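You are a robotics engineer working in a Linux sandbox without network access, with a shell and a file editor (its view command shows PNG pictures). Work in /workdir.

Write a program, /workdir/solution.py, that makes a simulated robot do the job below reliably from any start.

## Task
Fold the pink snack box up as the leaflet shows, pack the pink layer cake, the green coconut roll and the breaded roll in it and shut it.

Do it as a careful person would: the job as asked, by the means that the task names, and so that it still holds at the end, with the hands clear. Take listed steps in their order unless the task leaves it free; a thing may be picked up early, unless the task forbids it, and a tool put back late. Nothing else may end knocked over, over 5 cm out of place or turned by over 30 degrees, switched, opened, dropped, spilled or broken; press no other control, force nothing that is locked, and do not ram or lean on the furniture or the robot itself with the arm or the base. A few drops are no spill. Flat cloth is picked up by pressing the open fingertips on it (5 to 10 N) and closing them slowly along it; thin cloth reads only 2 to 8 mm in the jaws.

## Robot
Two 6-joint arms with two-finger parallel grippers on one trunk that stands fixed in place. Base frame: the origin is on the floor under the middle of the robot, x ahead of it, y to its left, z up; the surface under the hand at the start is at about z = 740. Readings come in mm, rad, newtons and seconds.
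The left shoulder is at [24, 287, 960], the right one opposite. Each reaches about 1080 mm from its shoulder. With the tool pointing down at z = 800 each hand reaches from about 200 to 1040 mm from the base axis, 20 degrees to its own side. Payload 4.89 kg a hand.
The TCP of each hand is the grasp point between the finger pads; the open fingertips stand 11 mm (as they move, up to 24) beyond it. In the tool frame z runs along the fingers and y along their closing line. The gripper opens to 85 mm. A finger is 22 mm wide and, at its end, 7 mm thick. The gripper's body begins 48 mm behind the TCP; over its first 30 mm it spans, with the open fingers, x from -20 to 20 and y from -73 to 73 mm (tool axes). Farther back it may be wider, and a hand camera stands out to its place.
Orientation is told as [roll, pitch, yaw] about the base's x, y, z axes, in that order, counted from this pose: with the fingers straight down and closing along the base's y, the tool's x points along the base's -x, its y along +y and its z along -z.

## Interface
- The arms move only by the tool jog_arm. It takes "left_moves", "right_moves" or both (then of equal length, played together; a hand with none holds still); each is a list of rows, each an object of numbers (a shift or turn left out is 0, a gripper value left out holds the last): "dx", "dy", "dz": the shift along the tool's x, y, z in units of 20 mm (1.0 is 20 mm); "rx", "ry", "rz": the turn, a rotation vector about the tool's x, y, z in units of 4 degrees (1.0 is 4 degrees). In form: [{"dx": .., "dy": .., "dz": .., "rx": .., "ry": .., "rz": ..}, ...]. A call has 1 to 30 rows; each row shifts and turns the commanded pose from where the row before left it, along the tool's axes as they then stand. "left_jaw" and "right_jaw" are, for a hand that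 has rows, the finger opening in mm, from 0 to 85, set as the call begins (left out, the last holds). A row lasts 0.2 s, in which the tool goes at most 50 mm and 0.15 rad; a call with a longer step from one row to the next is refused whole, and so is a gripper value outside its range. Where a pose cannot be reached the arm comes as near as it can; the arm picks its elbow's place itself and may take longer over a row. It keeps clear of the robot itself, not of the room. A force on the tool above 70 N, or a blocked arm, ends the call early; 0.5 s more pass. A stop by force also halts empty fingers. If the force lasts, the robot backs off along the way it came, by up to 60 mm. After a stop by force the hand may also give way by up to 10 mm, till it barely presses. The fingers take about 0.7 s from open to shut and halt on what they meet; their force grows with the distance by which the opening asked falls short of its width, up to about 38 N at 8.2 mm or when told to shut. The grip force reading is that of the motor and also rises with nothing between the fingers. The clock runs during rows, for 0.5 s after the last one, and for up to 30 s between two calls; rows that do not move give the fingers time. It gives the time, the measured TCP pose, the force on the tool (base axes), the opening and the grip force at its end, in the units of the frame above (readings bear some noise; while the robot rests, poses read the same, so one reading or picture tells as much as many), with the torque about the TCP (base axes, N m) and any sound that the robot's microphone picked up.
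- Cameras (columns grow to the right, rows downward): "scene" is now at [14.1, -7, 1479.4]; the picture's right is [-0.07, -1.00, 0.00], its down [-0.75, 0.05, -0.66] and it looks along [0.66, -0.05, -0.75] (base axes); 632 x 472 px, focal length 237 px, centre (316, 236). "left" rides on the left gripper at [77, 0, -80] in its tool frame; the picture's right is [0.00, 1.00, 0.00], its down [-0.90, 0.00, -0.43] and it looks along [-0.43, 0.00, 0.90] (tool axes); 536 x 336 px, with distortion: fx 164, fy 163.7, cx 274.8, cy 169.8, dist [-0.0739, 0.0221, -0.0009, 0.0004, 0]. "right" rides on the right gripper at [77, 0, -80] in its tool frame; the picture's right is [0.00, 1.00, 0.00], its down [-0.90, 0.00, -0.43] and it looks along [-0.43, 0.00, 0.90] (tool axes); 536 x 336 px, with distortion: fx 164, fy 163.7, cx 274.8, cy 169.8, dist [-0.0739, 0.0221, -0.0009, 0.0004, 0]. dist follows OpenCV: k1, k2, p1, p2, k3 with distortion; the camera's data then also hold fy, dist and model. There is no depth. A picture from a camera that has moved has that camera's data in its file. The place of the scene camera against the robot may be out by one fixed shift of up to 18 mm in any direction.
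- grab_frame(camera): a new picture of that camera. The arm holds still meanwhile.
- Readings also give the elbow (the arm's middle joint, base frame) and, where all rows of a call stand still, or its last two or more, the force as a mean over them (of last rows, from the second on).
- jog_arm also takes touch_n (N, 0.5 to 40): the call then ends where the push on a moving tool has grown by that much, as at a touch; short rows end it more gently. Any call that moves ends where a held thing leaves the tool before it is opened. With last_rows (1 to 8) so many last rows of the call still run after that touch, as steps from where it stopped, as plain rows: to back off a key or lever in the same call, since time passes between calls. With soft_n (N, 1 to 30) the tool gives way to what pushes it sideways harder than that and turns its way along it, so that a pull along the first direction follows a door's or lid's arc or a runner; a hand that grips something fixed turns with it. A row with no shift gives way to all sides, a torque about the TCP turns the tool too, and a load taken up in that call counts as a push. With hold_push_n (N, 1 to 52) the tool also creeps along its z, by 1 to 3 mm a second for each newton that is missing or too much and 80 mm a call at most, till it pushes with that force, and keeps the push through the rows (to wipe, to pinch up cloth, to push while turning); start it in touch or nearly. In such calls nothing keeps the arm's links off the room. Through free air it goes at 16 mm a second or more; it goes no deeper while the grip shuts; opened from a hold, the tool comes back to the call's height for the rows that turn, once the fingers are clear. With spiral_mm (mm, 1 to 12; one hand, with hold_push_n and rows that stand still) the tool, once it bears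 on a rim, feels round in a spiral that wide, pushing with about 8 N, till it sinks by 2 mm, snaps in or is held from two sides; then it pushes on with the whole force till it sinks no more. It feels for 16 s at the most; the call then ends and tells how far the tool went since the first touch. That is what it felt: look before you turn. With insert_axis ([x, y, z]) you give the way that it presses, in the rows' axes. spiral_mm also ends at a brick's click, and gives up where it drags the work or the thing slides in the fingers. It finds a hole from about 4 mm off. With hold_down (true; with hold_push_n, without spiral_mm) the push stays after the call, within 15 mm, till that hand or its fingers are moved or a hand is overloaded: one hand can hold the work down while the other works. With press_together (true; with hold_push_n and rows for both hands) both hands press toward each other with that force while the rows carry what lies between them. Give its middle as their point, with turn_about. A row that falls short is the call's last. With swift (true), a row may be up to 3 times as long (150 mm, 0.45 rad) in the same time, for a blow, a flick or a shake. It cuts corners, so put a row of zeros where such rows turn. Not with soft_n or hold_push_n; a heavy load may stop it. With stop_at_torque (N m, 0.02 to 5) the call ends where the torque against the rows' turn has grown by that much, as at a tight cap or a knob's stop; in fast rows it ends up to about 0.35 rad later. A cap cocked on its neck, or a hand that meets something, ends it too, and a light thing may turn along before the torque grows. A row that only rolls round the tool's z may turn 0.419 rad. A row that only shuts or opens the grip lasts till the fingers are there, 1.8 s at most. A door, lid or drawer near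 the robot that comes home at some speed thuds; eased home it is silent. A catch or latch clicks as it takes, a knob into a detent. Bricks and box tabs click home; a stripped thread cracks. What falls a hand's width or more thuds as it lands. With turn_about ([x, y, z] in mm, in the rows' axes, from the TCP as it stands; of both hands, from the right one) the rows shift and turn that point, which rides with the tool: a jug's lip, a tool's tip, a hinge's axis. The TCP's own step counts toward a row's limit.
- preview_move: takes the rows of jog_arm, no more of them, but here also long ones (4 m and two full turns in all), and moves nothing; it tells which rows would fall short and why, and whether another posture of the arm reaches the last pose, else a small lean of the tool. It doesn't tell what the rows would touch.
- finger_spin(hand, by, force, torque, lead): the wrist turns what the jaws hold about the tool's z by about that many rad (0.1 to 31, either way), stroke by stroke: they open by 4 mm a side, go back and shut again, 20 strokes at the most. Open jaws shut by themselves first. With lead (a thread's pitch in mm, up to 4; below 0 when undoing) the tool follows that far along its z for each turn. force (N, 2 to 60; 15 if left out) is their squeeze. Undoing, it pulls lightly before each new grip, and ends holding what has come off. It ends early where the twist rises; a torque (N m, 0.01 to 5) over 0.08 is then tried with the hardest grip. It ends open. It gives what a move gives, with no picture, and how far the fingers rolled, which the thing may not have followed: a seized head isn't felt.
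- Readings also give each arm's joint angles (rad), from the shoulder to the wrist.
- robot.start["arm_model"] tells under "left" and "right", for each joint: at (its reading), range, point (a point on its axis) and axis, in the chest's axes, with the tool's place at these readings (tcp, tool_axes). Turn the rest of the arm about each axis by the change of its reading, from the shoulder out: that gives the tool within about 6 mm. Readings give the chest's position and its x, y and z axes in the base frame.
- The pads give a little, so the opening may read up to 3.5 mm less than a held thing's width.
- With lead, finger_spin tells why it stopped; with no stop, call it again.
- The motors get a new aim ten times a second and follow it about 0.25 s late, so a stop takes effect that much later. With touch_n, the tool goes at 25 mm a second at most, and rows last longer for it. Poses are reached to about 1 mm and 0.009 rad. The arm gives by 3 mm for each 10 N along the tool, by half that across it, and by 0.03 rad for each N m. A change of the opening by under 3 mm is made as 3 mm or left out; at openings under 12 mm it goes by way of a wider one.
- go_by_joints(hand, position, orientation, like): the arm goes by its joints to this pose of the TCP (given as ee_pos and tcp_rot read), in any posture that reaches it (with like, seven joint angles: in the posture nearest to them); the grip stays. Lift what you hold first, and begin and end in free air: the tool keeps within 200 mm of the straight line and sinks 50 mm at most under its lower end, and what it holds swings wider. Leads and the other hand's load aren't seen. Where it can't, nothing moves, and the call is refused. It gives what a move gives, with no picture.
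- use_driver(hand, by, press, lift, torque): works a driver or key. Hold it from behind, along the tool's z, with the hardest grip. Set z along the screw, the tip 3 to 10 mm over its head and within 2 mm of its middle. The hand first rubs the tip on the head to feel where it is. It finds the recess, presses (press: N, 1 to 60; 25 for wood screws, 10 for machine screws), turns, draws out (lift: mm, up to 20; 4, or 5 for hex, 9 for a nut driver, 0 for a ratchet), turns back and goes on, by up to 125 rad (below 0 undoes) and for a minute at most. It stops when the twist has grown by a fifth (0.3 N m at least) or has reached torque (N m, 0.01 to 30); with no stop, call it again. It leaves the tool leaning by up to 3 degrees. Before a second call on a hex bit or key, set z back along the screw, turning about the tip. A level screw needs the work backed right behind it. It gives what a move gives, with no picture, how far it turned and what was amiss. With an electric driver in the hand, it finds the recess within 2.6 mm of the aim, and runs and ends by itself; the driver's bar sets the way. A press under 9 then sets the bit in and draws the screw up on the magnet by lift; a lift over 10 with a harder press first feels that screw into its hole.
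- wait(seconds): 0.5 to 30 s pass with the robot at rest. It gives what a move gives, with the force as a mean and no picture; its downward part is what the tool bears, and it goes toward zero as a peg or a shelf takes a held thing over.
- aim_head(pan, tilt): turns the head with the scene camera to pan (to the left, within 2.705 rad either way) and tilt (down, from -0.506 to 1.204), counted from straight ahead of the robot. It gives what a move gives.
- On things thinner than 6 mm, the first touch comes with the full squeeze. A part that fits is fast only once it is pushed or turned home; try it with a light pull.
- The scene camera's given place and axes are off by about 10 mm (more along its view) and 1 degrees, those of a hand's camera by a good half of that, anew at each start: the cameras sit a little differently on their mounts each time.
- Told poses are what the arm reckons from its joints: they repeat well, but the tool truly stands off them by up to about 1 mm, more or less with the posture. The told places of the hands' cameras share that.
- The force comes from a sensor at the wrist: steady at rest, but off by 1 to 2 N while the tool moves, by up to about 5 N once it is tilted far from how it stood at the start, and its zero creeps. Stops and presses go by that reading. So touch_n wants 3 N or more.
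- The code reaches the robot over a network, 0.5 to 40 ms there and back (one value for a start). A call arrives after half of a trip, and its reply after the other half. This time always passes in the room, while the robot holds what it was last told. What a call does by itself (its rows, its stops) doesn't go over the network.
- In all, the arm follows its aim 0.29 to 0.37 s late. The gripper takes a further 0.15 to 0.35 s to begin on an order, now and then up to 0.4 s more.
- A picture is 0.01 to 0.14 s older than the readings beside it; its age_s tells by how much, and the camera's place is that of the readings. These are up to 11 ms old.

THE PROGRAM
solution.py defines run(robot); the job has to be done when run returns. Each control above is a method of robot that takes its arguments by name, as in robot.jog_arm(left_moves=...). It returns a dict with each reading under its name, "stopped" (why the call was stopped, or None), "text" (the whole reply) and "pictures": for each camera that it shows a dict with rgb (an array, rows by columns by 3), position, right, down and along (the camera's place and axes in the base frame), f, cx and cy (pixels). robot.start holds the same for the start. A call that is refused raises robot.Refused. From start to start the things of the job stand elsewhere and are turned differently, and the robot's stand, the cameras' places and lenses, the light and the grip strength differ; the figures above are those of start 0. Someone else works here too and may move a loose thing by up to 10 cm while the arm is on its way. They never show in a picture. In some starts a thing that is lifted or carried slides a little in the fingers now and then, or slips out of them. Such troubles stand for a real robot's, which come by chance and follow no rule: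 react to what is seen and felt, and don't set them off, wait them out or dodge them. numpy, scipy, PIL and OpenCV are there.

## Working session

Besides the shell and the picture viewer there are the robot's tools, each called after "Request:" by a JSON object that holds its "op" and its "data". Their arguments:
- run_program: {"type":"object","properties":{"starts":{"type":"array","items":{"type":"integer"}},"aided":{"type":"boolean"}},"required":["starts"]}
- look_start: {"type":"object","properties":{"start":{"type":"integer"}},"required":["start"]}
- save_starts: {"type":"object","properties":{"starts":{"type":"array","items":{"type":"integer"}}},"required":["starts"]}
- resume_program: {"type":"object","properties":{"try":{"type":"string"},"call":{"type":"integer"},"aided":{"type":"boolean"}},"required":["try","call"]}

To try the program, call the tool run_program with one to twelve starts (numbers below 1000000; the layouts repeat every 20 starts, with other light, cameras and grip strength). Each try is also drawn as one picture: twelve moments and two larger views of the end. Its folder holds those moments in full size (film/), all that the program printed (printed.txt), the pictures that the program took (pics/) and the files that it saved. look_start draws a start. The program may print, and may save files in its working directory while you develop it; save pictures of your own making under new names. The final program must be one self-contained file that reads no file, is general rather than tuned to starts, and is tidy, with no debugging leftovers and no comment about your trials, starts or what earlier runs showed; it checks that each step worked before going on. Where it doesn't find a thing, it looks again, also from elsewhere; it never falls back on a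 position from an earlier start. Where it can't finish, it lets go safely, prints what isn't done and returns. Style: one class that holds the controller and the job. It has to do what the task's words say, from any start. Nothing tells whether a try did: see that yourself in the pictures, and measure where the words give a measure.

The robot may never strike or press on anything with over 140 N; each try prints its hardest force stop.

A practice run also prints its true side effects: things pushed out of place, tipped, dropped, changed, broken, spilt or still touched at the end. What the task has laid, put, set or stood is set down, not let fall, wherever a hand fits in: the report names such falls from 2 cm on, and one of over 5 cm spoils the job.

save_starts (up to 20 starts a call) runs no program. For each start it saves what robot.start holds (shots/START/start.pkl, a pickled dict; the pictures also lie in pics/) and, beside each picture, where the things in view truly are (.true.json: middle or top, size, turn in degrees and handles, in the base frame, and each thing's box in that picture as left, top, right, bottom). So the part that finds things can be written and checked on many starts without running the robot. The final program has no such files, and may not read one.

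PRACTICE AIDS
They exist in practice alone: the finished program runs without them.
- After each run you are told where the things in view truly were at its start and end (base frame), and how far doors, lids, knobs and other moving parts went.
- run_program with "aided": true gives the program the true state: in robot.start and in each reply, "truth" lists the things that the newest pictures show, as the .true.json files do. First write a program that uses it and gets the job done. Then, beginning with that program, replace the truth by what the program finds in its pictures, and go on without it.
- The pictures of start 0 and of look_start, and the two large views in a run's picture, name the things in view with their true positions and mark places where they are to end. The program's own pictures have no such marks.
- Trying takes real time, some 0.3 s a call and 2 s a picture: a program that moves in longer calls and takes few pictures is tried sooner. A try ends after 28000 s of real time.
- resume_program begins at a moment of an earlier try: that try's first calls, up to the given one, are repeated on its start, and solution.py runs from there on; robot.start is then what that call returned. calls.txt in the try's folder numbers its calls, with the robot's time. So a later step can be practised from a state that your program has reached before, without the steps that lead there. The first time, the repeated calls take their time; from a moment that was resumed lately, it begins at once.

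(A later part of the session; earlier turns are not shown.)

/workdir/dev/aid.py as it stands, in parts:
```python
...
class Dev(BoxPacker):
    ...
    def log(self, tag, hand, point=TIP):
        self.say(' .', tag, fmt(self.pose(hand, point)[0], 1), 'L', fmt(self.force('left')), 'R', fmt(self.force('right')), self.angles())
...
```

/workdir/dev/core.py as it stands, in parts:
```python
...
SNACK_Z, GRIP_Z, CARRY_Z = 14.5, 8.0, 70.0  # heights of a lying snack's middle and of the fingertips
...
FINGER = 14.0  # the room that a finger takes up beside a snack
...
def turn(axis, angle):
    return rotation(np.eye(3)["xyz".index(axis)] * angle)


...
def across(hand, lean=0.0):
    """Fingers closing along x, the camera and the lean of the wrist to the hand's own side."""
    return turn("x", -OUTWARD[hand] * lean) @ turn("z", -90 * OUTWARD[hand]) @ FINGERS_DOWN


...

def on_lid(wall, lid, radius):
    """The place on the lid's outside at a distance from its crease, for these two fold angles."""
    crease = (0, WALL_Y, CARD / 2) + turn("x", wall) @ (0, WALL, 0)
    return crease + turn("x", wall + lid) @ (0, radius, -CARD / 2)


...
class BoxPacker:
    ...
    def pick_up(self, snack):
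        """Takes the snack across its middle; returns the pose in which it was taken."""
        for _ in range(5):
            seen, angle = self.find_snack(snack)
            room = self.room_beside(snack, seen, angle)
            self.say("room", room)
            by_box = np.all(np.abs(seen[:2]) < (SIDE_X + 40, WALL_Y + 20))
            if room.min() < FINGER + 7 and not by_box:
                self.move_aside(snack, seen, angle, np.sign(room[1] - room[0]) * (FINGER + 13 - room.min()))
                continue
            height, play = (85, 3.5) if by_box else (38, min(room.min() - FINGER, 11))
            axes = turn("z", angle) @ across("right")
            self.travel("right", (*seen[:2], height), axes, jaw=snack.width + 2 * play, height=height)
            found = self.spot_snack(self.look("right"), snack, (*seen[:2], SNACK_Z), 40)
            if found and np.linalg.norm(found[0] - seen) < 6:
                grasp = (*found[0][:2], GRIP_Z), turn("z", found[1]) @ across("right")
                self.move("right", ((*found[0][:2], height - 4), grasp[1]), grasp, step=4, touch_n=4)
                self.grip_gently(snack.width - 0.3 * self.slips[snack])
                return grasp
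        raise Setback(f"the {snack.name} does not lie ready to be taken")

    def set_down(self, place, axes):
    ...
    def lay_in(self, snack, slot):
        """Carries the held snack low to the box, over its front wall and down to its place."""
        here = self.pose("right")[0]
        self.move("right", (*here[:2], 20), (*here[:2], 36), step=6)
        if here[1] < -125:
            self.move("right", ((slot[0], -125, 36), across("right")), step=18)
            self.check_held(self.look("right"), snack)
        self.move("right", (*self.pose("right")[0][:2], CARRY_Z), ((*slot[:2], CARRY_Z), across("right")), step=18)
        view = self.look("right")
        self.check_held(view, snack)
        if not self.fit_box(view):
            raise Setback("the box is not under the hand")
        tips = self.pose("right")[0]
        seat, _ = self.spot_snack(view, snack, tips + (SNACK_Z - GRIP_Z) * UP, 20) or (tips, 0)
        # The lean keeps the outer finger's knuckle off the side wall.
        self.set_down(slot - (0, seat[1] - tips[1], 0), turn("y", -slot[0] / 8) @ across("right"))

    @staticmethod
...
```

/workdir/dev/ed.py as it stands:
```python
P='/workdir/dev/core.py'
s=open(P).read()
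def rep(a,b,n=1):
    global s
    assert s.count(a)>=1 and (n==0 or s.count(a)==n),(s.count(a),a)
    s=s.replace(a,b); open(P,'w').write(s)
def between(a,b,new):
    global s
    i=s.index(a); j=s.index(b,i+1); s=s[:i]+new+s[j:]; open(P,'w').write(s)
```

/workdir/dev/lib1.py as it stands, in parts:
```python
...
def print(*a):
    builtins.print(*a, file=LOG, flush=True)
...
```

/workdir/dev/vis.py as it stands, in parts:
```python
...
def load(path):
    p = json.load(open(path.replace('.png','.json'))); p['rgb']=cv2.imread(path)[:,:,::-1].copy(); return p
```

```bash
cd /workdir/dev; python3 - <<'E'
from ed import *
rep('''            height, play = (85, 3.5) if by_box else (38, min(room.min() - FINGER, 11))
            axes = turn("z", angle) @ across("right")
''','''            height, play, x = (85, 3.5, seen[0]) if by_box else (38, min(room.min() - FINGER, 11), 0)
            axes = astride(angle, x)
''')
rep('''grasp = (*found[0][:2], GRIP_Z), turn("z", found[1]) @ across("right")''','''grasp = (*found[0][:2], GRIP_Z), astride(found[1], x)''')
rep('''        # The lean keeps the outer finger's knuckle off the side wall.
        self.set_down(slot - (0, seat[1] - tips[1], 0), turn("y", -slot[0] / 8) @ across("right"))
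''','''        self.set_down(slot - (0, seat[1] - tips[1], 0), astride(0, slot[0]))
''')
rep('''def on_lid(wall, lid, radius):''','''def astride(angle, x):
    """The right hand over a snack at this x in the box, leaning to keep its knuckle off the side wall."""
    return turn("y", -x / 8) @ turn("z", angle) @ across("right")


def on_lid(wall, lid, radius):''')
E
cd /workdir; dev/full; cat > dev/sm <<'E'
#!/bin/bash
cd /workdir; for d in runs/$1_*; do echo "--- $d"; grep -E "SETBACK|FAILED|TEXT" $d/log.txt | grep -v "click, click" | sed 's/the force on the tool changed.*/touch/' | cut -c1-130 | head -${2:-8}; done
E
chmod +x dev/sm
```

```text
(no output)
```

Request:
{"op": "run_program", "data": {"starts": [100,111,112,113,116,117,118,119,127], "aided": true}}

```text
start 100: the program ran to its end; ended at 899 s after 440 calls; force stops 0; side effects: none; picture: runs/066_start100/film.png
truly, at the start (base frame, mm): pink snack box middle [639.0, 79.0, 741.0], turned 4.0 degrees; pink layer cake middle [565.0, -247.0, 754.0], turned -90.0 degrees; pink snack box inside top [639.0, 81.0, 743.0], turned 4.0 degrees; green coconut roll middle [640.0, -241.0, 755.0], turned -86.0 degrees; breaded roll middle [715.0, -235.0, 755.0], turned -82.0 degrees; pink snack box left back ear middle [521.0, 162.0, 741.0], turned to 0.0 degrees (shut 90.0, open 0.0); pink snack box left side middle [528.0, 71.0, 741.0], turned to -0.0 degrees (shut 90.0, open 0.0); pink snack box back wall middle [632.0, 171.0, 741.0], turned to -0.0 degrees (shut 90.0, open 0.0); pink snack box left lid wing middle [525.0, 253.0, 741.0], turned to 0.0 degrees (shut 90.0, open 0.0); steel cake dish middle [640.0, -241.0, 744.0], turned -86.0 degrees; pink snack box lid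 middle [626.0, 257.0, 741.0], turned to -0.0 degrees (shut 90.0, open 0.0); pink snack box left front ear middle [535.0, -21.0, 741.0], turned to -0.0 degrees (shut 90.0, open 0.0); square bamboo tray middle [638.0, -480.0, 751.0], turned -90.0 degrees; pink snack box front wall middle [646.0, -12.0, 741.0], turned to -0.0 degrees (shut 90.0, open 0.0); pink snack box wall top middle [648.0, -41.0, 741.0], turned to -0.0 degrees (shut 90.0, open 0.0); pink snack box right back ear middle [744.0, 179.0, 741.0], turned to 0.0 degrees (shut 90.0, open 0.0)
truly, at the end (base frame, mm): pink snack box wall top middle [592.0, -29.0, 791.0], turned to 93.0 degrees (shut 90.0, open 0.0); pink snack box lid flap middle [592.0, -21.0, 771.0], turned to 87.1 degrees (shut 90.0, open 0.0); pink snack box front wall middle [592.0, -32.0, 767.0], turned to 89.4 degrees (shut 90.0, open 0.0); pink snack box lid middle [594.0, 42.0, 791.0], turned to 92.5 degrees (shut 90.0, open 0.0); pink snack box left side middle [507.0, 37.0, 767.0], turned to 89.9 degrees (shut 90.0, open 0.0); pink snack box right side middle [680.0, 32.0, 767.0], turned to 89.8 degrees (shut 90.0, open 0.0); steel cake dish middle [640.0, -241.0, 744.0], turned -86.0 degrees; leaflet middle [924.0, 40.0, 873.0], turned -90.0 degrees
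truly, parts that move: pink snack box left back ear turns from 90 (shut) to 0 (open) degrees: 0 at the start, -36.2 to 163.9 on the way, 89.4 at the end; pink snack box left side turns from 90 (shut) to 0 (open) degrees: -0 at the start, -0.1 to 148.6 on the way, 89.9 at the end; pink snack box back wall turns from 90 (shut) to 0 (open) degrees: -0 at the start, -0 to 90.7 on the way, 87.1 at the end; pink snack box left lid wing turns from 90 (shut) to 0 (open) degrees: 0 at the start, 0 to 160 on the way, 93.8 at the end; pink snack box lid turns from 90 (shut) to 0 (open) degrees: -0 at the start, -0 to 92.5 on the way, 92.5 at the end; pink snack box left front ear turns from 90 (shut) to 0 (open) degrees: -0 at the start, -36.2 to 152.3 on the way, 89.6 at the end; pink snack box front wall turns from 90 (shut) to 0 (open) degrees: -0 at the start, -0 to 90.6 on the way, 89.4 at the end; pink snack box wall top turns from 90 (shut) to 0 (open) degrees: -0 at the start, -0 to 98.2 on the way, 93 at the end
The box is folded, packed and shut.

start 111: the program ran to its end; ended at 874 s after 447 calls; force stops 0; side effects: none; picture: runs/066_start111/film.png
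truly, at the start (base frame, mm): pink snack box middle [668.0, 48.0, 741.0], turned -1.0 degrees; pink layer cake middle [594.0, -226.0, 754.0], turned -85.0 degrees; pink snack box inside top [668.0, 49.0, 743.0], turned -1.0 degrees; green coconut roll middle [669.0, -215.0, 755.0], turned -81.0 degrees; breaded roll middle [743.0, -203.0, 755.0], turned -77.0 degrees; pink snack box left lid wing middle [569.0, 230.0, 741.0], turned to 0.0 degrees (shut 90.0, open 0.0); pink snack box left back ear middle [557.0, 140.0, 741.0], turned to 0.0 degrees (shut 90.0, open 0.0); square bamboo tray middle [638.0, -480.0, 751.0], turned -90.0 degrees; pink snack box lid middle [670.0, 226.0, 741.0], turned to -0.0 degrees (shut 90.0, open 0.0); pink snack box back wall middle [669.0, 139.0, 741.0], turned to -0.0 degrees (shut 90.0, open 0.0); steel cake dish middle [669.0, -215.0, 744.0], turned -81.0 degrees; pink snack box lid flap middle [670.0, 308.0, 741.0], turned to 0.0 degrees (shut 90.0, open 0.0); pink snack box left side middle [556.0, 49.0, 741.0], turned to -0.0 degrees (shut 90.0, open 0.0); pink snack box right lid wing middle [770.0, 228.0, 741.0], turned to 0.0 degrees (shut 90.0, open 0.0); pink snack box right back ear middle [780.0, 138.0, 741.0], turned to 0.0 degrees (shut 90.0, open 0.0); pink snack box inner wall middle [666.0, -100.0, 741.0], turned to -0.0 degrees (shut 90.0, open 0.0)
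truly, at the end (base frame, mm): pink snack box wall top middle [597.0, -4.0, 791.0], turned to 93.0 degrees (shut 90.0, open 0.0); pink snack box lid flap middle [597.0, 5.0, 771.0], turned to 87.1 degrees (shut 90.0, open 0.0); pink snack box front wall middle [597.0, -7.0, 767.0], turned to 89.4 degrees (shut 90.0, open 0.0); pink snack box inner wall middle [597.0, 0.0, 767.0], turned to 86.1 degrees (shut 90.0, open 0.0); pink snack box lid middle [596.0, 67.0, 791.0], turned to 92.5 degrees (shut 90.0, open 0.0); pink snack box left lid wing middle [515.0, 63.0, 773.0], turned to 93.0 degrees (shut 90.0, open 0.0); pink snack box right side middle [682.0, 61.0, 767.0], turned to 90.1 degrees (shut 90.0, open 0.0); pink snack box left side middle [509.0, 59.0, 767.0], turned to 89.9 degrees (shut 90.0, open 0.0); pink snack box back wall middle [595.0, 128.0, 767.0], turned to 87.5 degrees (shut 90.0, open 0.0); steel cake dish middle [669.0, -215.0, 744.0], turned -81.0 degrees; leaflet middle [924.0, 40.0, 873.0], turned -90.0 degrees
truly, parts that move: pink snack box left lid wing turns from 90 (shut) to 0 (open) degrees: 0 at the start, 0 to 158.6 on the way, 93 at the end; pink snack box left back ear turns from 90 (shut) to 0 (open) degrees: 0 at the start, -45.5 to 162.4 on the way, 90 at the end; pink snack box lid turns from 90 (shut) to 0 (open) degrees: -0 at the start, -0 to 92.5 on the way, 92.5 at the end; pink snack box back wall turns from 90 (shut) to 0 (open) degrees: -0 at the start, -0.1 to 90.7 on the way, 87.5 at the end; pink snack box lid flap turns from 90 (shut) to 0 (open) degrees: 0 at the start, 0 to 113.2 on the way, 87.1 at the end; pink snack box left side turns from 90 (shut) to 0 (open) degrees: -0 at the start, -0.1 to 150.9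 on the way, 89.9 at the end; pink snack box right lid wing turns from 90 (shut) to 0 (open) degrees: 0 at the start, 0 to 160 on the way, 93.8 at the end; pink snack box right back ear turns from 90 (shut) to 0 (open) degrees: 0 at the start, -27.9 to 162.9 on the way, 90 at the end
The box is folded, packed and shut.

start 112: the program ran to its end; ended at 894 s after 446 calls; force stops 0; side effects: none; picture: runs/066_start112/film.png
truly, at the start (base frame, mm): pink snack box middle [620.0, 7.0, 741.0], turned -3.0 degrees; pink layer cake middle [563.0, -265.0, 754.0], turned -90.0 degrees; pink snack box inside top [620.0, 9.0, 743.0], turned -3.0 degrees; green coconut roll middle [638.0, -260.0, 755.0], turned -86.0 degrees; breaded roll middle [713.0, -255.0, 755.0], turned -82.0 degrees; pink snack box back wall middle [625.0, 99.0, 741.0], turned to -0.0 degrees (shut 90.0, open 0.0); steel cake dish middle [638.0, -260.0, 744.0], turned -86.0 degrees; pink snack box right back ear middle [736.0, 93.0, 741.0], turned to 0.0 degrees (shut 90.0, open 0.0); pink snack box lid middle [629.0, 185.0, 741.0], turned to -0.0 degrees (shut 90.0, open 0.0); pink snack box right side middle [732.0, 2.0, 741.0], turned to -0.0 degrees (shut 90.0, open 0.0); pink snack box left back ear middle [513.0, 104.0, 741.0], turned to 0.0 degrees (shut 90.0, open 0.0); pink snack box right lid wing middle [730.0, 183.0, 741.0], turned to 0.0 degrees (shut 90.0, open 0.0); pink snack box left side middle [509.0, 13.0, 741.0], turned to -0.0 degrees (shut 90.0, open 0.0); pink snack box left lid wing middle [529.0, 193.0, 741.0], turned to 0.0 degrees (shut 90.0, open 0.0); pink snack box inner wall middle [613.0, -141.0, 741.0], turned to -0.0 degrees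 (shut 90.0, open 0.0); square bamboo tray middle [638.0, -480.0, 751.0], turned -90.0 degrees
truly, at the end (base frame, mm): pink snack box wall top middle [598.0, -49.0, 791.0], turned to 93.3 degrees (shut 90.0, open 0.0); pink snack box lid flap middle [598.0, -41.0, 770.0], turned to 86.8 degrees (shut 90.0, open 0.0); pink snack box front wall middle [598.0, -53.0, 767.0], turned to 89.4 degrees (shut 90.0, open 0.0); pink snack box inner wall middle [598.0, -46.0, 766.0], turned to 85.9 degrees (shut 90.0, open 0.0); pink snack box lid middle [597.0, 21.0, 791.0], turned to 92.9 degrees (shut 90.0, open 0.0); pink snack box left side middle [511.0, 13.0, 767.0], turned to 89.9 degrees (shut 90.0, open 0.0); pink snack box right side middle [684.0, 15.0, 767.0], turned to 90.1 degrees (shut 90.0, open 0.0); pink snack box back wall middle [597.0, 82.0, 767.0], turned to 87.5 degrees (shut 90.0, open 0.0); steel cake dish middle [638.0, -260.0, 744.0], turned -86.0 degrees; leaflet middle [920.0, 37.0, 873.0], turned -89.0 degrees; square bamboo tray middle [638.0, -480.0, 751.0], turned -90.0 degrees
truly, parts that move: pink snack box back wall turns from 90 (shut) to 0 (open) degrees: -0 at the start, -0 to 90.7 on the way, 87.5 at the end; pink snack box right back ear turns from 90 (shut) to 0 (open) degrees: 0 at the start, -29.8 to 162.3 on the way, 89.4 at the end; pink snack box lid turns from 90 (shut) to 0 (open) degrees: -0 at the start, -0 to 92.9 on the way, 92.9 at the end; pink snack box right side turns from 90 (shut) to 0 (open) degrees: -0 at the start, -0 to 147.2 on the way, 90.1 at the end; pink snack box left back ear turns from 90 (shut) to 0 (open) degrees: 0 at the start, -49.5 to 161.8 on the way, 89.4 at the end; pink snack box right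 lid wing turns from 90 (shut) to 0 (open) degrees: 0 at the start, 0 to 160.3 on the way, 94 at the end; pink snack box left side turns from 90 (shut) to 0 (open) degrees: -0 at the start, -0.1 to 152 on the way, 89.9 at the end; pink snack box left lid wing turns from 90 (shut) to 0 (open) degrees: 0 at the start, 0 to 159.7 on the way, 93.7 at the end
The box is folded, packed and shut.

start 113: the program ran to its end; ended at 901 s after 448 calls; force stops 0; side effects: none; picture: runs/066_start113/film.png
truly, at the start (base frame, mm): pink snack box middle [649.0, 43.0, 741.0], turned 16.0 degrees; pink layer cake middle [586.0, -201.0, 754.0], turned -103.0 degrees; pink snack box inside top [649.0, 45.0, 743.0], turned 16.0 degrees; green coconut roll middle [660.0, -213.0, 755.0], turned -99.0 degrees; breaded roll middle [734.0, -226.0, 755.0], turned -95.0 degrees; pink snack box lid middle [600.0, 214.0, 741.0], turned to -0.0 degrees (shut 90.0, open 0.0); pink snack box right lid wing middle [696.0, 245.0, 741.0], turned to 0.0 degrees (shut 90.0, open 0.0); pink snack box lid flap middle [577.0, 293.0, 741.0], turned to 0.0 degrees (shut 90.0, open 0.0); pink snack box back wall middle [624.0, 131.0, 741.0], turned to -0.0 degrees (shut 90.0, open 0.0); pink snack box right back ear middle [731.0, 161.0, 741.0], turned to 0.0 degrees (shut 90.0, open 0.0); pink snack box left lid wing middle [503.0, 190.0, 741.0], turned to 0.0 degrees (shut 90.0, open 0.0); pink snack box left back ear middle [517.0, 100.0, 741.0], turned to 0.0 degrees (shut 90.0, open 0.0); pink snack box right side middle [756.0, 74.0, 741.0], turned to -0.0 degrees (shut 90.0, open 0.0); pink snack box left side middle [542.0, 12.0, 741.0], turned to -0.0 degrees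 (shut 90.0, open 0.0); steel cake dish middle [660.0, -213.0, 744.0], turned -99.0 degrees; pink snack box left front ear middle [567.0, -77.0, 741.0], turned to -0.0 degrees (shut 90.0, open 0.0)
truly, at the end (base frame, mm): pink snack box wall top middle [599.0, -5.0, 791.0], turned to 93.6 degrees (shut 90.0, open 0.0); pink snack box lid flap middle [599.0, 3.0, 771.0], turned to 87.0 degrees (shut 90.0, open 0.0); pink snack box front wall middle [599.0, -8.0, 767.0], turned to 89.4 degrees (shut 90.0, open 0.0); pink snack box inner wall middle [599.0, -1.0, 766.0], turned to 85.6 degrees (shut 90.0, open 0.0); pink snack box lid middle [598.0, 65.0, 791.0], turned to 92.6 degrees (shut 90.0, open 0.0); pink snack box left side middle [512.0, 58.0, 767.0], turned to 89.9 degrees (shut 90.0, open 0.0); pink snack box right side middle [685.0, 59.0, 767.0], turned to 89.9 degrees (shut 90.0, open 0.0); pink snack box back wall middle [598.0, 126.0, 767.0], turned to 87.5 degrees (shut 90.0, open 0.0); steel cake dish middle [660.0, -213.0, 744.0], turned -99.0 degrees; leaflet middle [924.0, 40.0, 873.0], turned -90.0 degrees
truly, parts that move: pink snack box lid turns from 90 (shut) to 0 (open) degrees: -0 at the start, -0 to 92.6 on the way, 92.6 at the end; pink snack box right lid wing turns from 90 (shut) to 0 (open) degrees: 0 at the start, 0 to 159.8 on the way, 93.6 at the end; pink snack box lid flap turns from 90 (shut) to 0 (open) degrees: 0 at the start, 0 to 112.3 on the way, 87 at the end; pink snack box back wall turns from 90 (shut) to 0 (open) degrees: -0 at the start, -0.1 to 90.7 on the way, 87.5 at the end; pink snack box right back ear turns from 90 (shut) to 0 (open) degrees: 0 at the start, -27.9 to 162.5 on the way, 89.4 at the end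; pink snack box left lid wing turns from 90 (shut) to 0 (open) degrees: 0 at the start, -0.1 to 159.2 on the way, 93.3 at the end; pink snack box left back ear turns from 90 (shut) to 0 (open) degrees: 0 at the start, -37.5 to 162.8 on the way, 89.4 at the end; pink snack box right side turns from 90 (shut) to 0 (open) degrees: -0 at the start, -0 to 146.6 on the way, 89.9 at the end
The box is folded, packed and shut.

start 116: the program ran to its end; ended at 879 s after 453 calls; force stops 0; side effects: none; picture: runs/066_start116/film.png
truly, at the start (base frame, mm): pink snack box middle [618.0, 28.0, 741.0], turned -20.0 degrees; pink layer cake middle [604.0, -233.0, 754.0], turned -93.0 degrees; pink snack box inside top [618.0, 30.0, 743.0], turned -20.0 degrees; green coconut roll middle [680.0, -232.0, 755.0], turned -89.0 degrees; breaded roll middle [754.0, -230.0, 755.0], turned -85.0 degrees; steel cake dish middle [679.0, -232.0, 744.0], turned -89.0 degrees; pink snack box back wall middle [649.0, 114.0, 741.0], turned to -0.0 degrees (shut 90.0, open 0.0); pink snack box lid middle [680.0, 195.0, 741.0], turned to -0.0 degrees (shut 90.0, open 0.0); pink snack box left lid wing middle [586.0, 233.0, 741.0], turned to 0.0 degrees (shut 90.0, open 0.0); pink snack box left back ear middle [545.0, 152.0, 741.0], turned to 0.0 degrees (shut 90.0, open 0.0); pink snack box inner wall middle [566.0, -111.0, 741.0], turned to -0.0 degrees (shut 90.0, open 0.0); square bamboo tray middle [638.0, -480.0, 751.0], turned -90.0 degrees; pink snack box wall top middle [576.0, -85.0, 741.0], turned to -0.0 degrees (shut 90.0, open 0.0); pink snack box lid flap middle [708.0, 272.0, 741.0], turned to 0.0 degrees (shut 90.0, open 0.0); pink snack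 box right front ear middle [690.0, -98.0, 741.0], turned to -0.0 degrees (shut 90.0, open 0.0); pink snack box left side middle [513.0, 67.0, 741.0], turned to -0.0 degrees (shut 90.0, open 0.0)
truly, at the end (base frame, mm): pink snack box wall top middle [593.0, -21.0, 791.0], turned to 93.5 degrees (shut 90.0, open 0.0); pink snack box lid flap middle [593.0, -13.0, 772.0], turned to 87.6 degrees (shut 90.0, open 0.0); pink snack box front wall middle [593.0, -24.0, 767.0], turned to 89.4 degrees (shut 90.0, open 0.0); pink snack box inner wall middle [593.0, -17.0, 766.0], turned to 85.7 degrees (shut 90.0, open 0.0); pink snack box lid middle [594.0, 50.0, 792.0], turned to 92.0 degrees (shut 90.0, open 0.0); pink snack box right lid wing middle [675.0, 45.0, 773.0], turned to 93.2 degrees (shut 90.0, open 0.0); pink snack box left side middle [508.0, 44.0, 767.0], turned to 89.8 degrees (shut 90.0, open 0.0); pink snack box right side middle [681.0, 41.0, 767.0], turned to 90.0 degrees (shut 90.0, open 0.0); steel cake dish middle [679.0, -232.0, 744.0], turned -89.0 degrees; leaflet middle [924.0, 40.0, 873.0], turned -90.0 degrees
truly, parts that move: pink snack box back wall turns from 90 (shut) to 0 (open) degrees: -0 at the start, -0 to 90.7 on the way, 86.9 at the end; pink snack box lid turns from 90 (shut) to 0 (open) degrees: -0 at the start, -0 to 92 on the way, 92 at the end; pink snack box left lid wing turns from 90 (shut) to 0 (open) degrees: 0 at the start, 0 to 159.6 on the way, 93.5 at the end; pink snack box left back ear turns from 90 (shut) to 0 (open) degrees: 0 at the start, -30.9 to 162.2 on the way, 90.7 at the end; pink snack box inner wall turns from 90 (shut) to 0 (open) degrees: -0 at the start, -0.6 to 109.4 on the way, 85.7 at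 the end; pink snack box wall top turns from 90 (shut) to 0 (open) degrees: -0 at the start, -0.9 to 97.7 on the way, 93.5 at the end; pink snack box lid flap turns from 90 (shut) to 0 (open) degrees: 0 at the start, 0 to 112.9 on the way, 87.6 at the end; pink snack box right front ear turns from 90 (shut) to 0 (open) degrees: -0 at the start, -27.9 to 149.3 on the way, 89.6 at the end
The box is folded, packed and shut.

start 117: the program ran to its end; ended at 895 s after 439 calls; force stops 0; side effects: none; picture: runs/066_start117/film.png
truly, at the start (base frame, mm): pink snack box middle [630.0, 43.0, 741.0], turned -18.0 degrees; pink layer cake middle [583.0, -237.0, 754.0], turned -93.0 degrees; pink snack box inside top [630.0, 45.0, 743.0], turned -18.0 degrees; green coconut roll middle [658.0, -236.0, 755.0], turned -89.0 degrees; breaded roll middle [733.0, -236.0, 755.0], turned -85.0 degrees; pink snack box left back ear middle [553.0, 165.0, 741.0], turned to 0.0 degrees (shut 90.0, open 0.0); pink snack box left lid wing middle [592.0, 247.0, 741.0], turned to 0.0 degrees (shut 90.0, open 0.0); pink snack box back wall middle [659.0, 130.0, 741.0], turned to -0.0 degrees (shut 90.0, open 0.0); pink snack box lid middle [686.0, 212.0, 741.0], turned to -0.0 degrees (shut 90.0, open 0.0); pink snack box left side middle [524.0, 78.0, 741.0], turned to -0.0 degrees (shut 90.0, open 0.0); steel cake dish middle [658.0, -236.0, 744.0], turned -89.0 degrees; pink snack box lid flap middle [712.0, 290.0, 741.0], turned to 0.0 degrees (shut 90.0, open 0.0); square bamboo tray middle [638.0, -480.0, 751.0], turned -90.0 degrees; pink snack box right lid wing middle [782.0, 183.0, 741.0], turned to 0.0 degrees (shut 90.0, open 0.0); pink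 snack box right back ear middle [764.0, 95.0, 741.0], turned to 0.0 degrees (shut 90.0, open 0.0); pink snack box left front ear middle [495.0, -9.0, 741.0], turned to -0.0 degrees (shut 90.0, open 0.0)
truly, at the end (base frame, mm): pink snack box wall top middle [589.0, -25.0, 791.0], turned to 93.4 degrees (shut 90.0, open 0.0); pink snack box lid flap middle [589.0, -16.0, 772.0], turned to 87.4 degrees (shut 90.0, open 0.0); pink snack box front wall middle [589.0, -28.0, 767.0], turned to 89.4 degrees (shut 90.0, open 0.0); pink snack box lid middle [590.0, 46.0, 792.0], turned to 92.2 degrees (shut 90.0, open 0.0); pink snack box left side middle [504.0, 41.0, 767.0], turned to 90.1 degrees (shut 90.0, open 0.0); pink snack box right side middle [677.0, 37.0, 767.0], turned to 90.1 degrees (shut 90.0, open 0.0); steel cake dish middle [658.0, -236.0, 744.0], turned -89.0 degrees; leaflet middle [924.0, 40.0, 873.0], turned -90.0 degrees
truly, parts that move: pink snack box left back ear turns from 90 (shut) to 0 (open) degrees: 0 at the start, -46.7 to 163.7 on the way, 89.4 at the end; pink snack box left lid wing turns from 90 (shut) to 0 (open) degrees: 0 at the start, -0.1 to 158.1 on the way, 92.7 at the end; pink snack box back wall turns from 90 (shut) to 0 (open) degrees: -0 at the start, -0 to 90.7 on the way, 87 at the end; pink snack box lid turns from 90 (shut) to 0 (open) degrees: -0 at the start, -0 to 92.2 on the way, 92.2 at the end; pink snack box left side turns from 90 (shut) to 0 (open) degrees: -0 at the start, -0.3 to 151.3 on the way, 90.1 at the end; pink snack box lid flap turns from 90 (shut) to 0 (open) degrees: 0 at the start, 0 to 112.7 on the way, 87.4 at the end; pink snack box right lid wing turns from 90 (shut) to 0 (open)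 degrees: 0 at the start, 0 to 159.4 on the way, 93.4 at the end; pink snack box right back ear turns from 90 (shut) to 0 (open) degrees: 0 at the start, -28.6 to 161.8 on the way, 89.4 at the end
The box is folded, packed and shut.

start 118: the program ran to its end; ended at 860 s after 442 calls; force stops 0; side effects: none; picture: runs/066_start118/film.png
truly, at the start (base frame, mm): pink snack box middle [662.0, 69.0, 741.0], turned 15.0 degrees; pink layer cake middle [561.0, -222.0, 754.0], turned -94.0 degrees; pink snack box inside top [661.0, 70.0, 743.0], turned 15.0 degrees; green coconut roll middle [637.0, -222.0, 755.0], turned -90.0 degrees; breaded roll middle [711.0, -222.0, 755.0], turned -86.0 degrees; pink snack box left back ear middle [530.0, 128.0, 741.0], turned to 0.0 degrees (shut 90.0, open 0.0); pink snack box left side middle [554.0, 40.0, 741.0], turned to -0.0 degrees (shut 90.0, open 0.0); pink snack box back wall middle [638.0, 157.0, 741.0], turned to -0.0 degrees (shut 90.0, open 0.0); pink snack box left lid wing middle [518.0, 218.0, 741.0], turned to 0.0 degrees (shut 90.0, open 0.0); square bamboo tray middle [638.0, -480.0, 751.0], turned -90.0 degrees; pink snack box lid middle [616.0, 241.0, 741.0], turned to -0.0 degrees (shut 90.0, open 0.0); pink snack box left front ear middle [578.0, -50.0, 741.0], turned to -0.0 degrees (shut 90.0, open 0.0); pink snack box front wall middle [685.0, -20.0, 741.0], turned to -0.0 degrees (shut 90.0, open 0.0); pink snack box right back ear middle [746.0, 185.0, 741.0], turned to 0.0 degrees (shut 90.0, open 0.0); pink snack box wall top middle [693.0, -48.0, 741.0], turned to -0.0 degrees (shut 90.0, open 0.0); pink snack box lid flap middle [595.0, 320.0, 741.0], turned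 to 0.0 degrees (shut 90.0, open 0.0)
truly, at the end (base frame, mm): pink snack box wall top middle [603.0, -12.0, 791.0], turned to 93.1 degrees (shut 90.0, open 0.0); pink snack box front wall middle [603.0, -15.0, 767.0], turned to 89.4 degrees (shut 90.0, open 0.0); pink snack box inner wall middle [603.0, -8.0, 766.0], turned to 86.1 degrees (shut 90.0, open 0.0); pink snack box lid flap middle [603.0, -3.0, 764.0], turned to 84.3 degrees (shut 90.0, open 0.0); pink snack box lid middle [602.0, 59.0, 788.0], turned to 95.4 degrees (shut 90.0, open 0.0); pink snack box left side middle [515.0, 50.0, 767.0], turned to 90.0 degrees (shut 90.0, open 0.0); pink snack box right side middle [688.0, 54.0, 767.0], turned to 89.8 degrees (shut 90.0, open 0.0); pink snack box back wall middle [600.0, 119.0, 767.0], turned to 87.7 degrees (shut 90.0, open 0.0); steel cake dish middle [636.0, -222.0, 744.0], turned -90.0 degrees; leaflet middle [924.0, 40.0, 873.0], turned -90.0 degrees
truly, parts that move: pink snack box left back ear turns from 90 (shut) to 0 (open) degrees: 0 at the start, -49.4 to 161.6 on the way, 89.5 at the end; pink snack box left side turns from 90 (shut) to 0 (open) degrees: -0 at the start, -0 to 152 on the way, 90 at the end; pink snack box back wall turns from 90 (shut) to 0 (open) degrees: -0 at the start, -0 to 90.7 on the way, 87.7 at the end; pink snack box left lid wing turns from 90 (shut) to 0 (open) degrees: 0 at the start, 0 to 160.9 on the way, 94.8 at the end; pink snack box lid turns from 90 (shut) to 0 (open) degrees: -0 at the start, -0 to 95.4 on the way, 95.4 at the end; pink snack box left front ear turns from 90 (shut) to 0 (open) degrees: -0 at the start, -49.4 to 152.1 on the way, 89.6 at the end; pink snack box front wall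 turns from 90 (shut) to 0 (open) degrees: -0 at the start, -0 to 90.6 on the way, 89.4 at the end; pink snack box right back ear turns from 90 (shut) to 0 (open) degrees: 0 at the start, -27.9 to 161.7 on the way, 89.5 at the end
The box is folded, packed and shut.

start 119: the program ran to its end; ended at 868 s after 447 calls; force stops 0; side effects: none; picture: runs/066_start119/film.png
truly, at the start (base frame, mm): pink snack box middle [595.0, 19.0, 741.0], turned 2.0 degrees; pink layer cake middle [575.0, -220.0, 754.0], turned -97.0 degrees; pink snack box inside top [595.0, 21.0, 743.0], turned 2.0 degrees; green coconut roll middle [650.0, -224.0, 755.0], turned -93.0 degrees; breaded roll middle [725.0, -228.0, 755.0], turned -89.0 degrees; pink snack box right back ear middle [703.0, 115.0, 741.0], turned to 0.0 degrees (shut 90.0, open 0.0); pink snack box back wall middle [591.0, 111.0, 741.0], turned to -0.0 degrees (shut 90.0, open 0.0); square bamboo tray middle [638.0, -480.0, 751.0], turned -90.0 degrees; pink snack box right side middle [707.0, 24.0, 741.0], turned to -0.0 degrees (shut 90.0, open 0.0); pink snack box right lid wing middle [688.0, 205.0, 741.0], turned to 0.0 degrees (shut 90.0, open 0.0); pink snack box lid middle [588.0, 198.0, 741.0], turned to -0.0 degrees (shut 90.0, open 0.0); pink snack box left back ear middle [480.0, 106.0, 741.0], turned to 0.0 degrees (shut 90.0, open 0.0); red tin middle [830.0, -530.0, 763.0], turned -90.0 degrees; pink snack box right front ear middle [710.0, -68.0, 741.0], turned to -0.0 degrees (shut 90.0, open 0.0); pink snack box front wall middle [599.0, -72.0, 741.0], turned to -0.0 degrees (shut 90.0, open 0.0); pink snack box lid flap middle [584.0, 279.0, 741.0], turned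 to 0.0 degrees (shut 90.0, open 0.0)
truly, at the end (base frame, mm): pink snack box wall top middle [587.0, -17.0, 791.0], turned to 93.2 degrees (shut 90.0, open 0.0); pink snack box lid flap middle [587.0, -8.0, 772.0], turned to 87.5 degrees (shut 90.0, open 0.0); pink snack box front wall middle [587.0, -20.0, 767.0], turned to 89.4 degrees (shut 90.0, open 0.0); pink snack box lid middle [588.0, 54.0, 792.0], turned to 92.1 degrees (shut 90.0, open 0.0); pink snack box left side middle [502.0, 49.0, 767.0], turned to 89.9 degrees (shut 90.0, open 0.0); pink snack box right side middle [675.0, 45.0, 767.0], turned to 89.8 degrees (shut 90.0, open 0.0); pink snack box back wall middle [590.0, 115.0, 767.0], turned to 87.4 degrees (shut 90.0, open 0.0); steel cake dish middle [650.0, -224.0, 744.0], turned -93.0 degrees; leaflet middle [924.0, 40.0, 873.0], turned -90.0 degrees
truly, parts that move: pink snack box right back ear turns from 90 (shut) to 0 (open) degrees: 0 at the start, -28.3 to 162.7 on the way, 89.4 at the end; pink snack box back wall turns from 90 (shut) to 0 (open) degrees: -0 at the start, -0.1 to 90.7 on the way, 87.4 at the end; pink snack box right side turns from 90 (shut) to 0 (open) degrees: -0 at the start, -0 to 146.9 on the way, 89.8 at the end; pink snack box right lid wing turns from 90 (shut) to 0 (open) degrees: 0 at the start, 0 to 159.6 on the way, 93.6 at the end; pink snack box lid turns from 90 (shut) to 0 (open) degrees: -0 at the start, -0 to 92.1 on the way, 92.1 at the end; pink snack box left back ear turns from 90 (shut) to 0 (open) degrees: 0 at the start, -42.6 to 162.5 on the way, 89.4 at the end; pink snack box right front ear turns from 90 (shut) to 0 (open) degrees: -0 at the start, -28.4 to 152.6 on the way, 89.6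 at the end; pink snack box front wall turns from 90 (shut) to 0 (open) degrees: -0 at the start, -0 to 90.5 on the way, 89.4 at the end
The box is folded, packed and shut.

start 127: the program ran to its end; ended at 917 s after 467 calls; force stops 0; side effects: none; picture: runs/066_start127/film.png
truly, at the start (base frame, mm): pink snack box middle [654.0, -95.0, 741.0], turned 0.0 degrees; pink layer cake middle [757.0, -322.0, 754.0], turned 90.0 degrees; pink snack box inside top [654.0, -93.0, 743.0], turned 0.0 degrees; green coconut roll middle [682.0, -327.0, 755.0], turned 94.0 degrees; breaded roll middle [607.0, -332.0, 755.0], turned 98.0 degrees; square bamboo tray middle [638.0, -580.0, 751.0], turned -90.0 degrees; pink snack box left back ear middle [542.0, -4.0, 741.0], turned to 0.0 degrees (shut 90.0, open 0.0); steel cake dish middle [682.0, -327.0, 744.0], turned 94.0 degrees; pink snack box left lid wing middle [553.0, 86.0, 741.0], turned to 0.0 degrees (shut 90.0, open 0.0); pink snack box back wall middle [654.0, -3.0, 741.0], turned to -0.0 degrees (shut 90.0, open 0.0); pink snack box left side middle [542.0, -95.0, 741.0], turned to -0.0 degrees (shut 90.0, open 0.0); pink snack box lid middle [654.0, 83.0, 741.0], turned to -0.0 degrees (shut 90.0, open 0.0); pink snack box inner wall middle [654.0, -243.0, 741.0], turned to -0.0 degrees (shut 90.0, open 0.0); pink snack box lid flap middle [654.0, 165.0, 741.0], turned to 0.0 degrees (shut 90.0, open 0.0); pink snack box left front ear middle [542.0, -188.0, 741.0], turned to -0.0 degrees (shut 90.0, open 0.0); red tin middle [830.0, -630.0, 763.0], turned -90.0 degrees
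truly, at the end (base frame, mm): pink snack box wall top middle [599.0, -117.0, 791.0], turned to 93.0 degrees (shut 90.0, open 0.0); pink snack box lid flap middle [599.0, -108.0, 771.0], turned to 87.2 degrees (shut 90.0, open 0.0); pink snack box front wall middle [599.0, -120.0, 767.0], turned to 89.4 degrees (shut 90.0, open 0.0); pink snack box inner wall middle [599.0, -113.0, 767.0], turned to 86.2 degrees (shut 90.0, open 0.0); pink snack box lid middle [597.0, -46.0, 792.0], turned to 92.4 degrees (shut 90.0, open 0.0); pink snack box left lid wing middle [517.0, -51.0, 773.0], turned to 94.1 degrees (shut 90.0, open 0.0); pink snack box right side middle [684.0, -51.0, 767.0], turned to 90.0 degrees (shut 90.0, open 0.0); pink snack box left side middle [511.0, -55.0, 767.0], turned to 90.0 degrees (shut 90.0, open 0.0); pink snack box back wall middle [596.0, 14.0, 767.0], turned to 87.5 degrees (shut 90.0, open 0.0); steel cake dish middle [682.0, -327.0, 744.0], turned 94.0 degrees; leaflet middle [924.0, -60.0, 873.0], turned -90.0 degrees
truly, parts that move: pink snack box left back ear turns from 90 (shut) to 0 (open) degrees: 0 at the start, -40.8 to 164.9 on the way, 89.4 at the end; pink snack box left lid wing turns from 90 (shut) to 0 (open) degrees: 0 at the start, 0 to 160.3 on the way, 94.1 at the end; pink snack box back wall turns from 90 (shut) to 0 (open) degrees: -0 at the start, -0.1 to 90.7 on the way, 87.5 at the end; pink snack box left side turns from 90 (shut) to 0 (open) degrees: -0 at the start, -0 to 149.7 on the way, 90 at the end; pink snack box lid turns from 90 (shut) to 0 (open) degrees: -0 at the start, -0 to 92.4 on the way, 92.4 at the end; pink snack box inner wall turns from 90 (shut) to 0 (open) degrees: -0 at the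 start, -0.4 to 109.4 on the way, 86.2 at the end; pink snack box lid flap turns from 90 (shut) to 0 (open) degrees: 0 at the start, 0 to 112.3 on the way, 87.2 at the end; pink snack box left front ear turns from 90 (shut) to 0 (open) degrees: -0 at the start, -40.8 to 156.7 on the way, 89.6 at the end
The box is folded, packed and shut.
```

```bash
cd /workdir; dev/sm 066
```

```text
--- runs/066_start100
--- runs/066_start111
--- runs/066_start112
--- runs/066_start113
796 TEXT ["stopped in row 16 (right hand): touch
--- runs/066_start116
691 TEXT ["stopped in row 16 (right hand): touch
779 TEXT ["stopped in row 16 (right hand): touch
--- runs/066_start117
--- runs/066_start118
--- runs/066_start119
766 TEXT ["stopped in row 16 (right hand): touch
--- runs/066_start127
```

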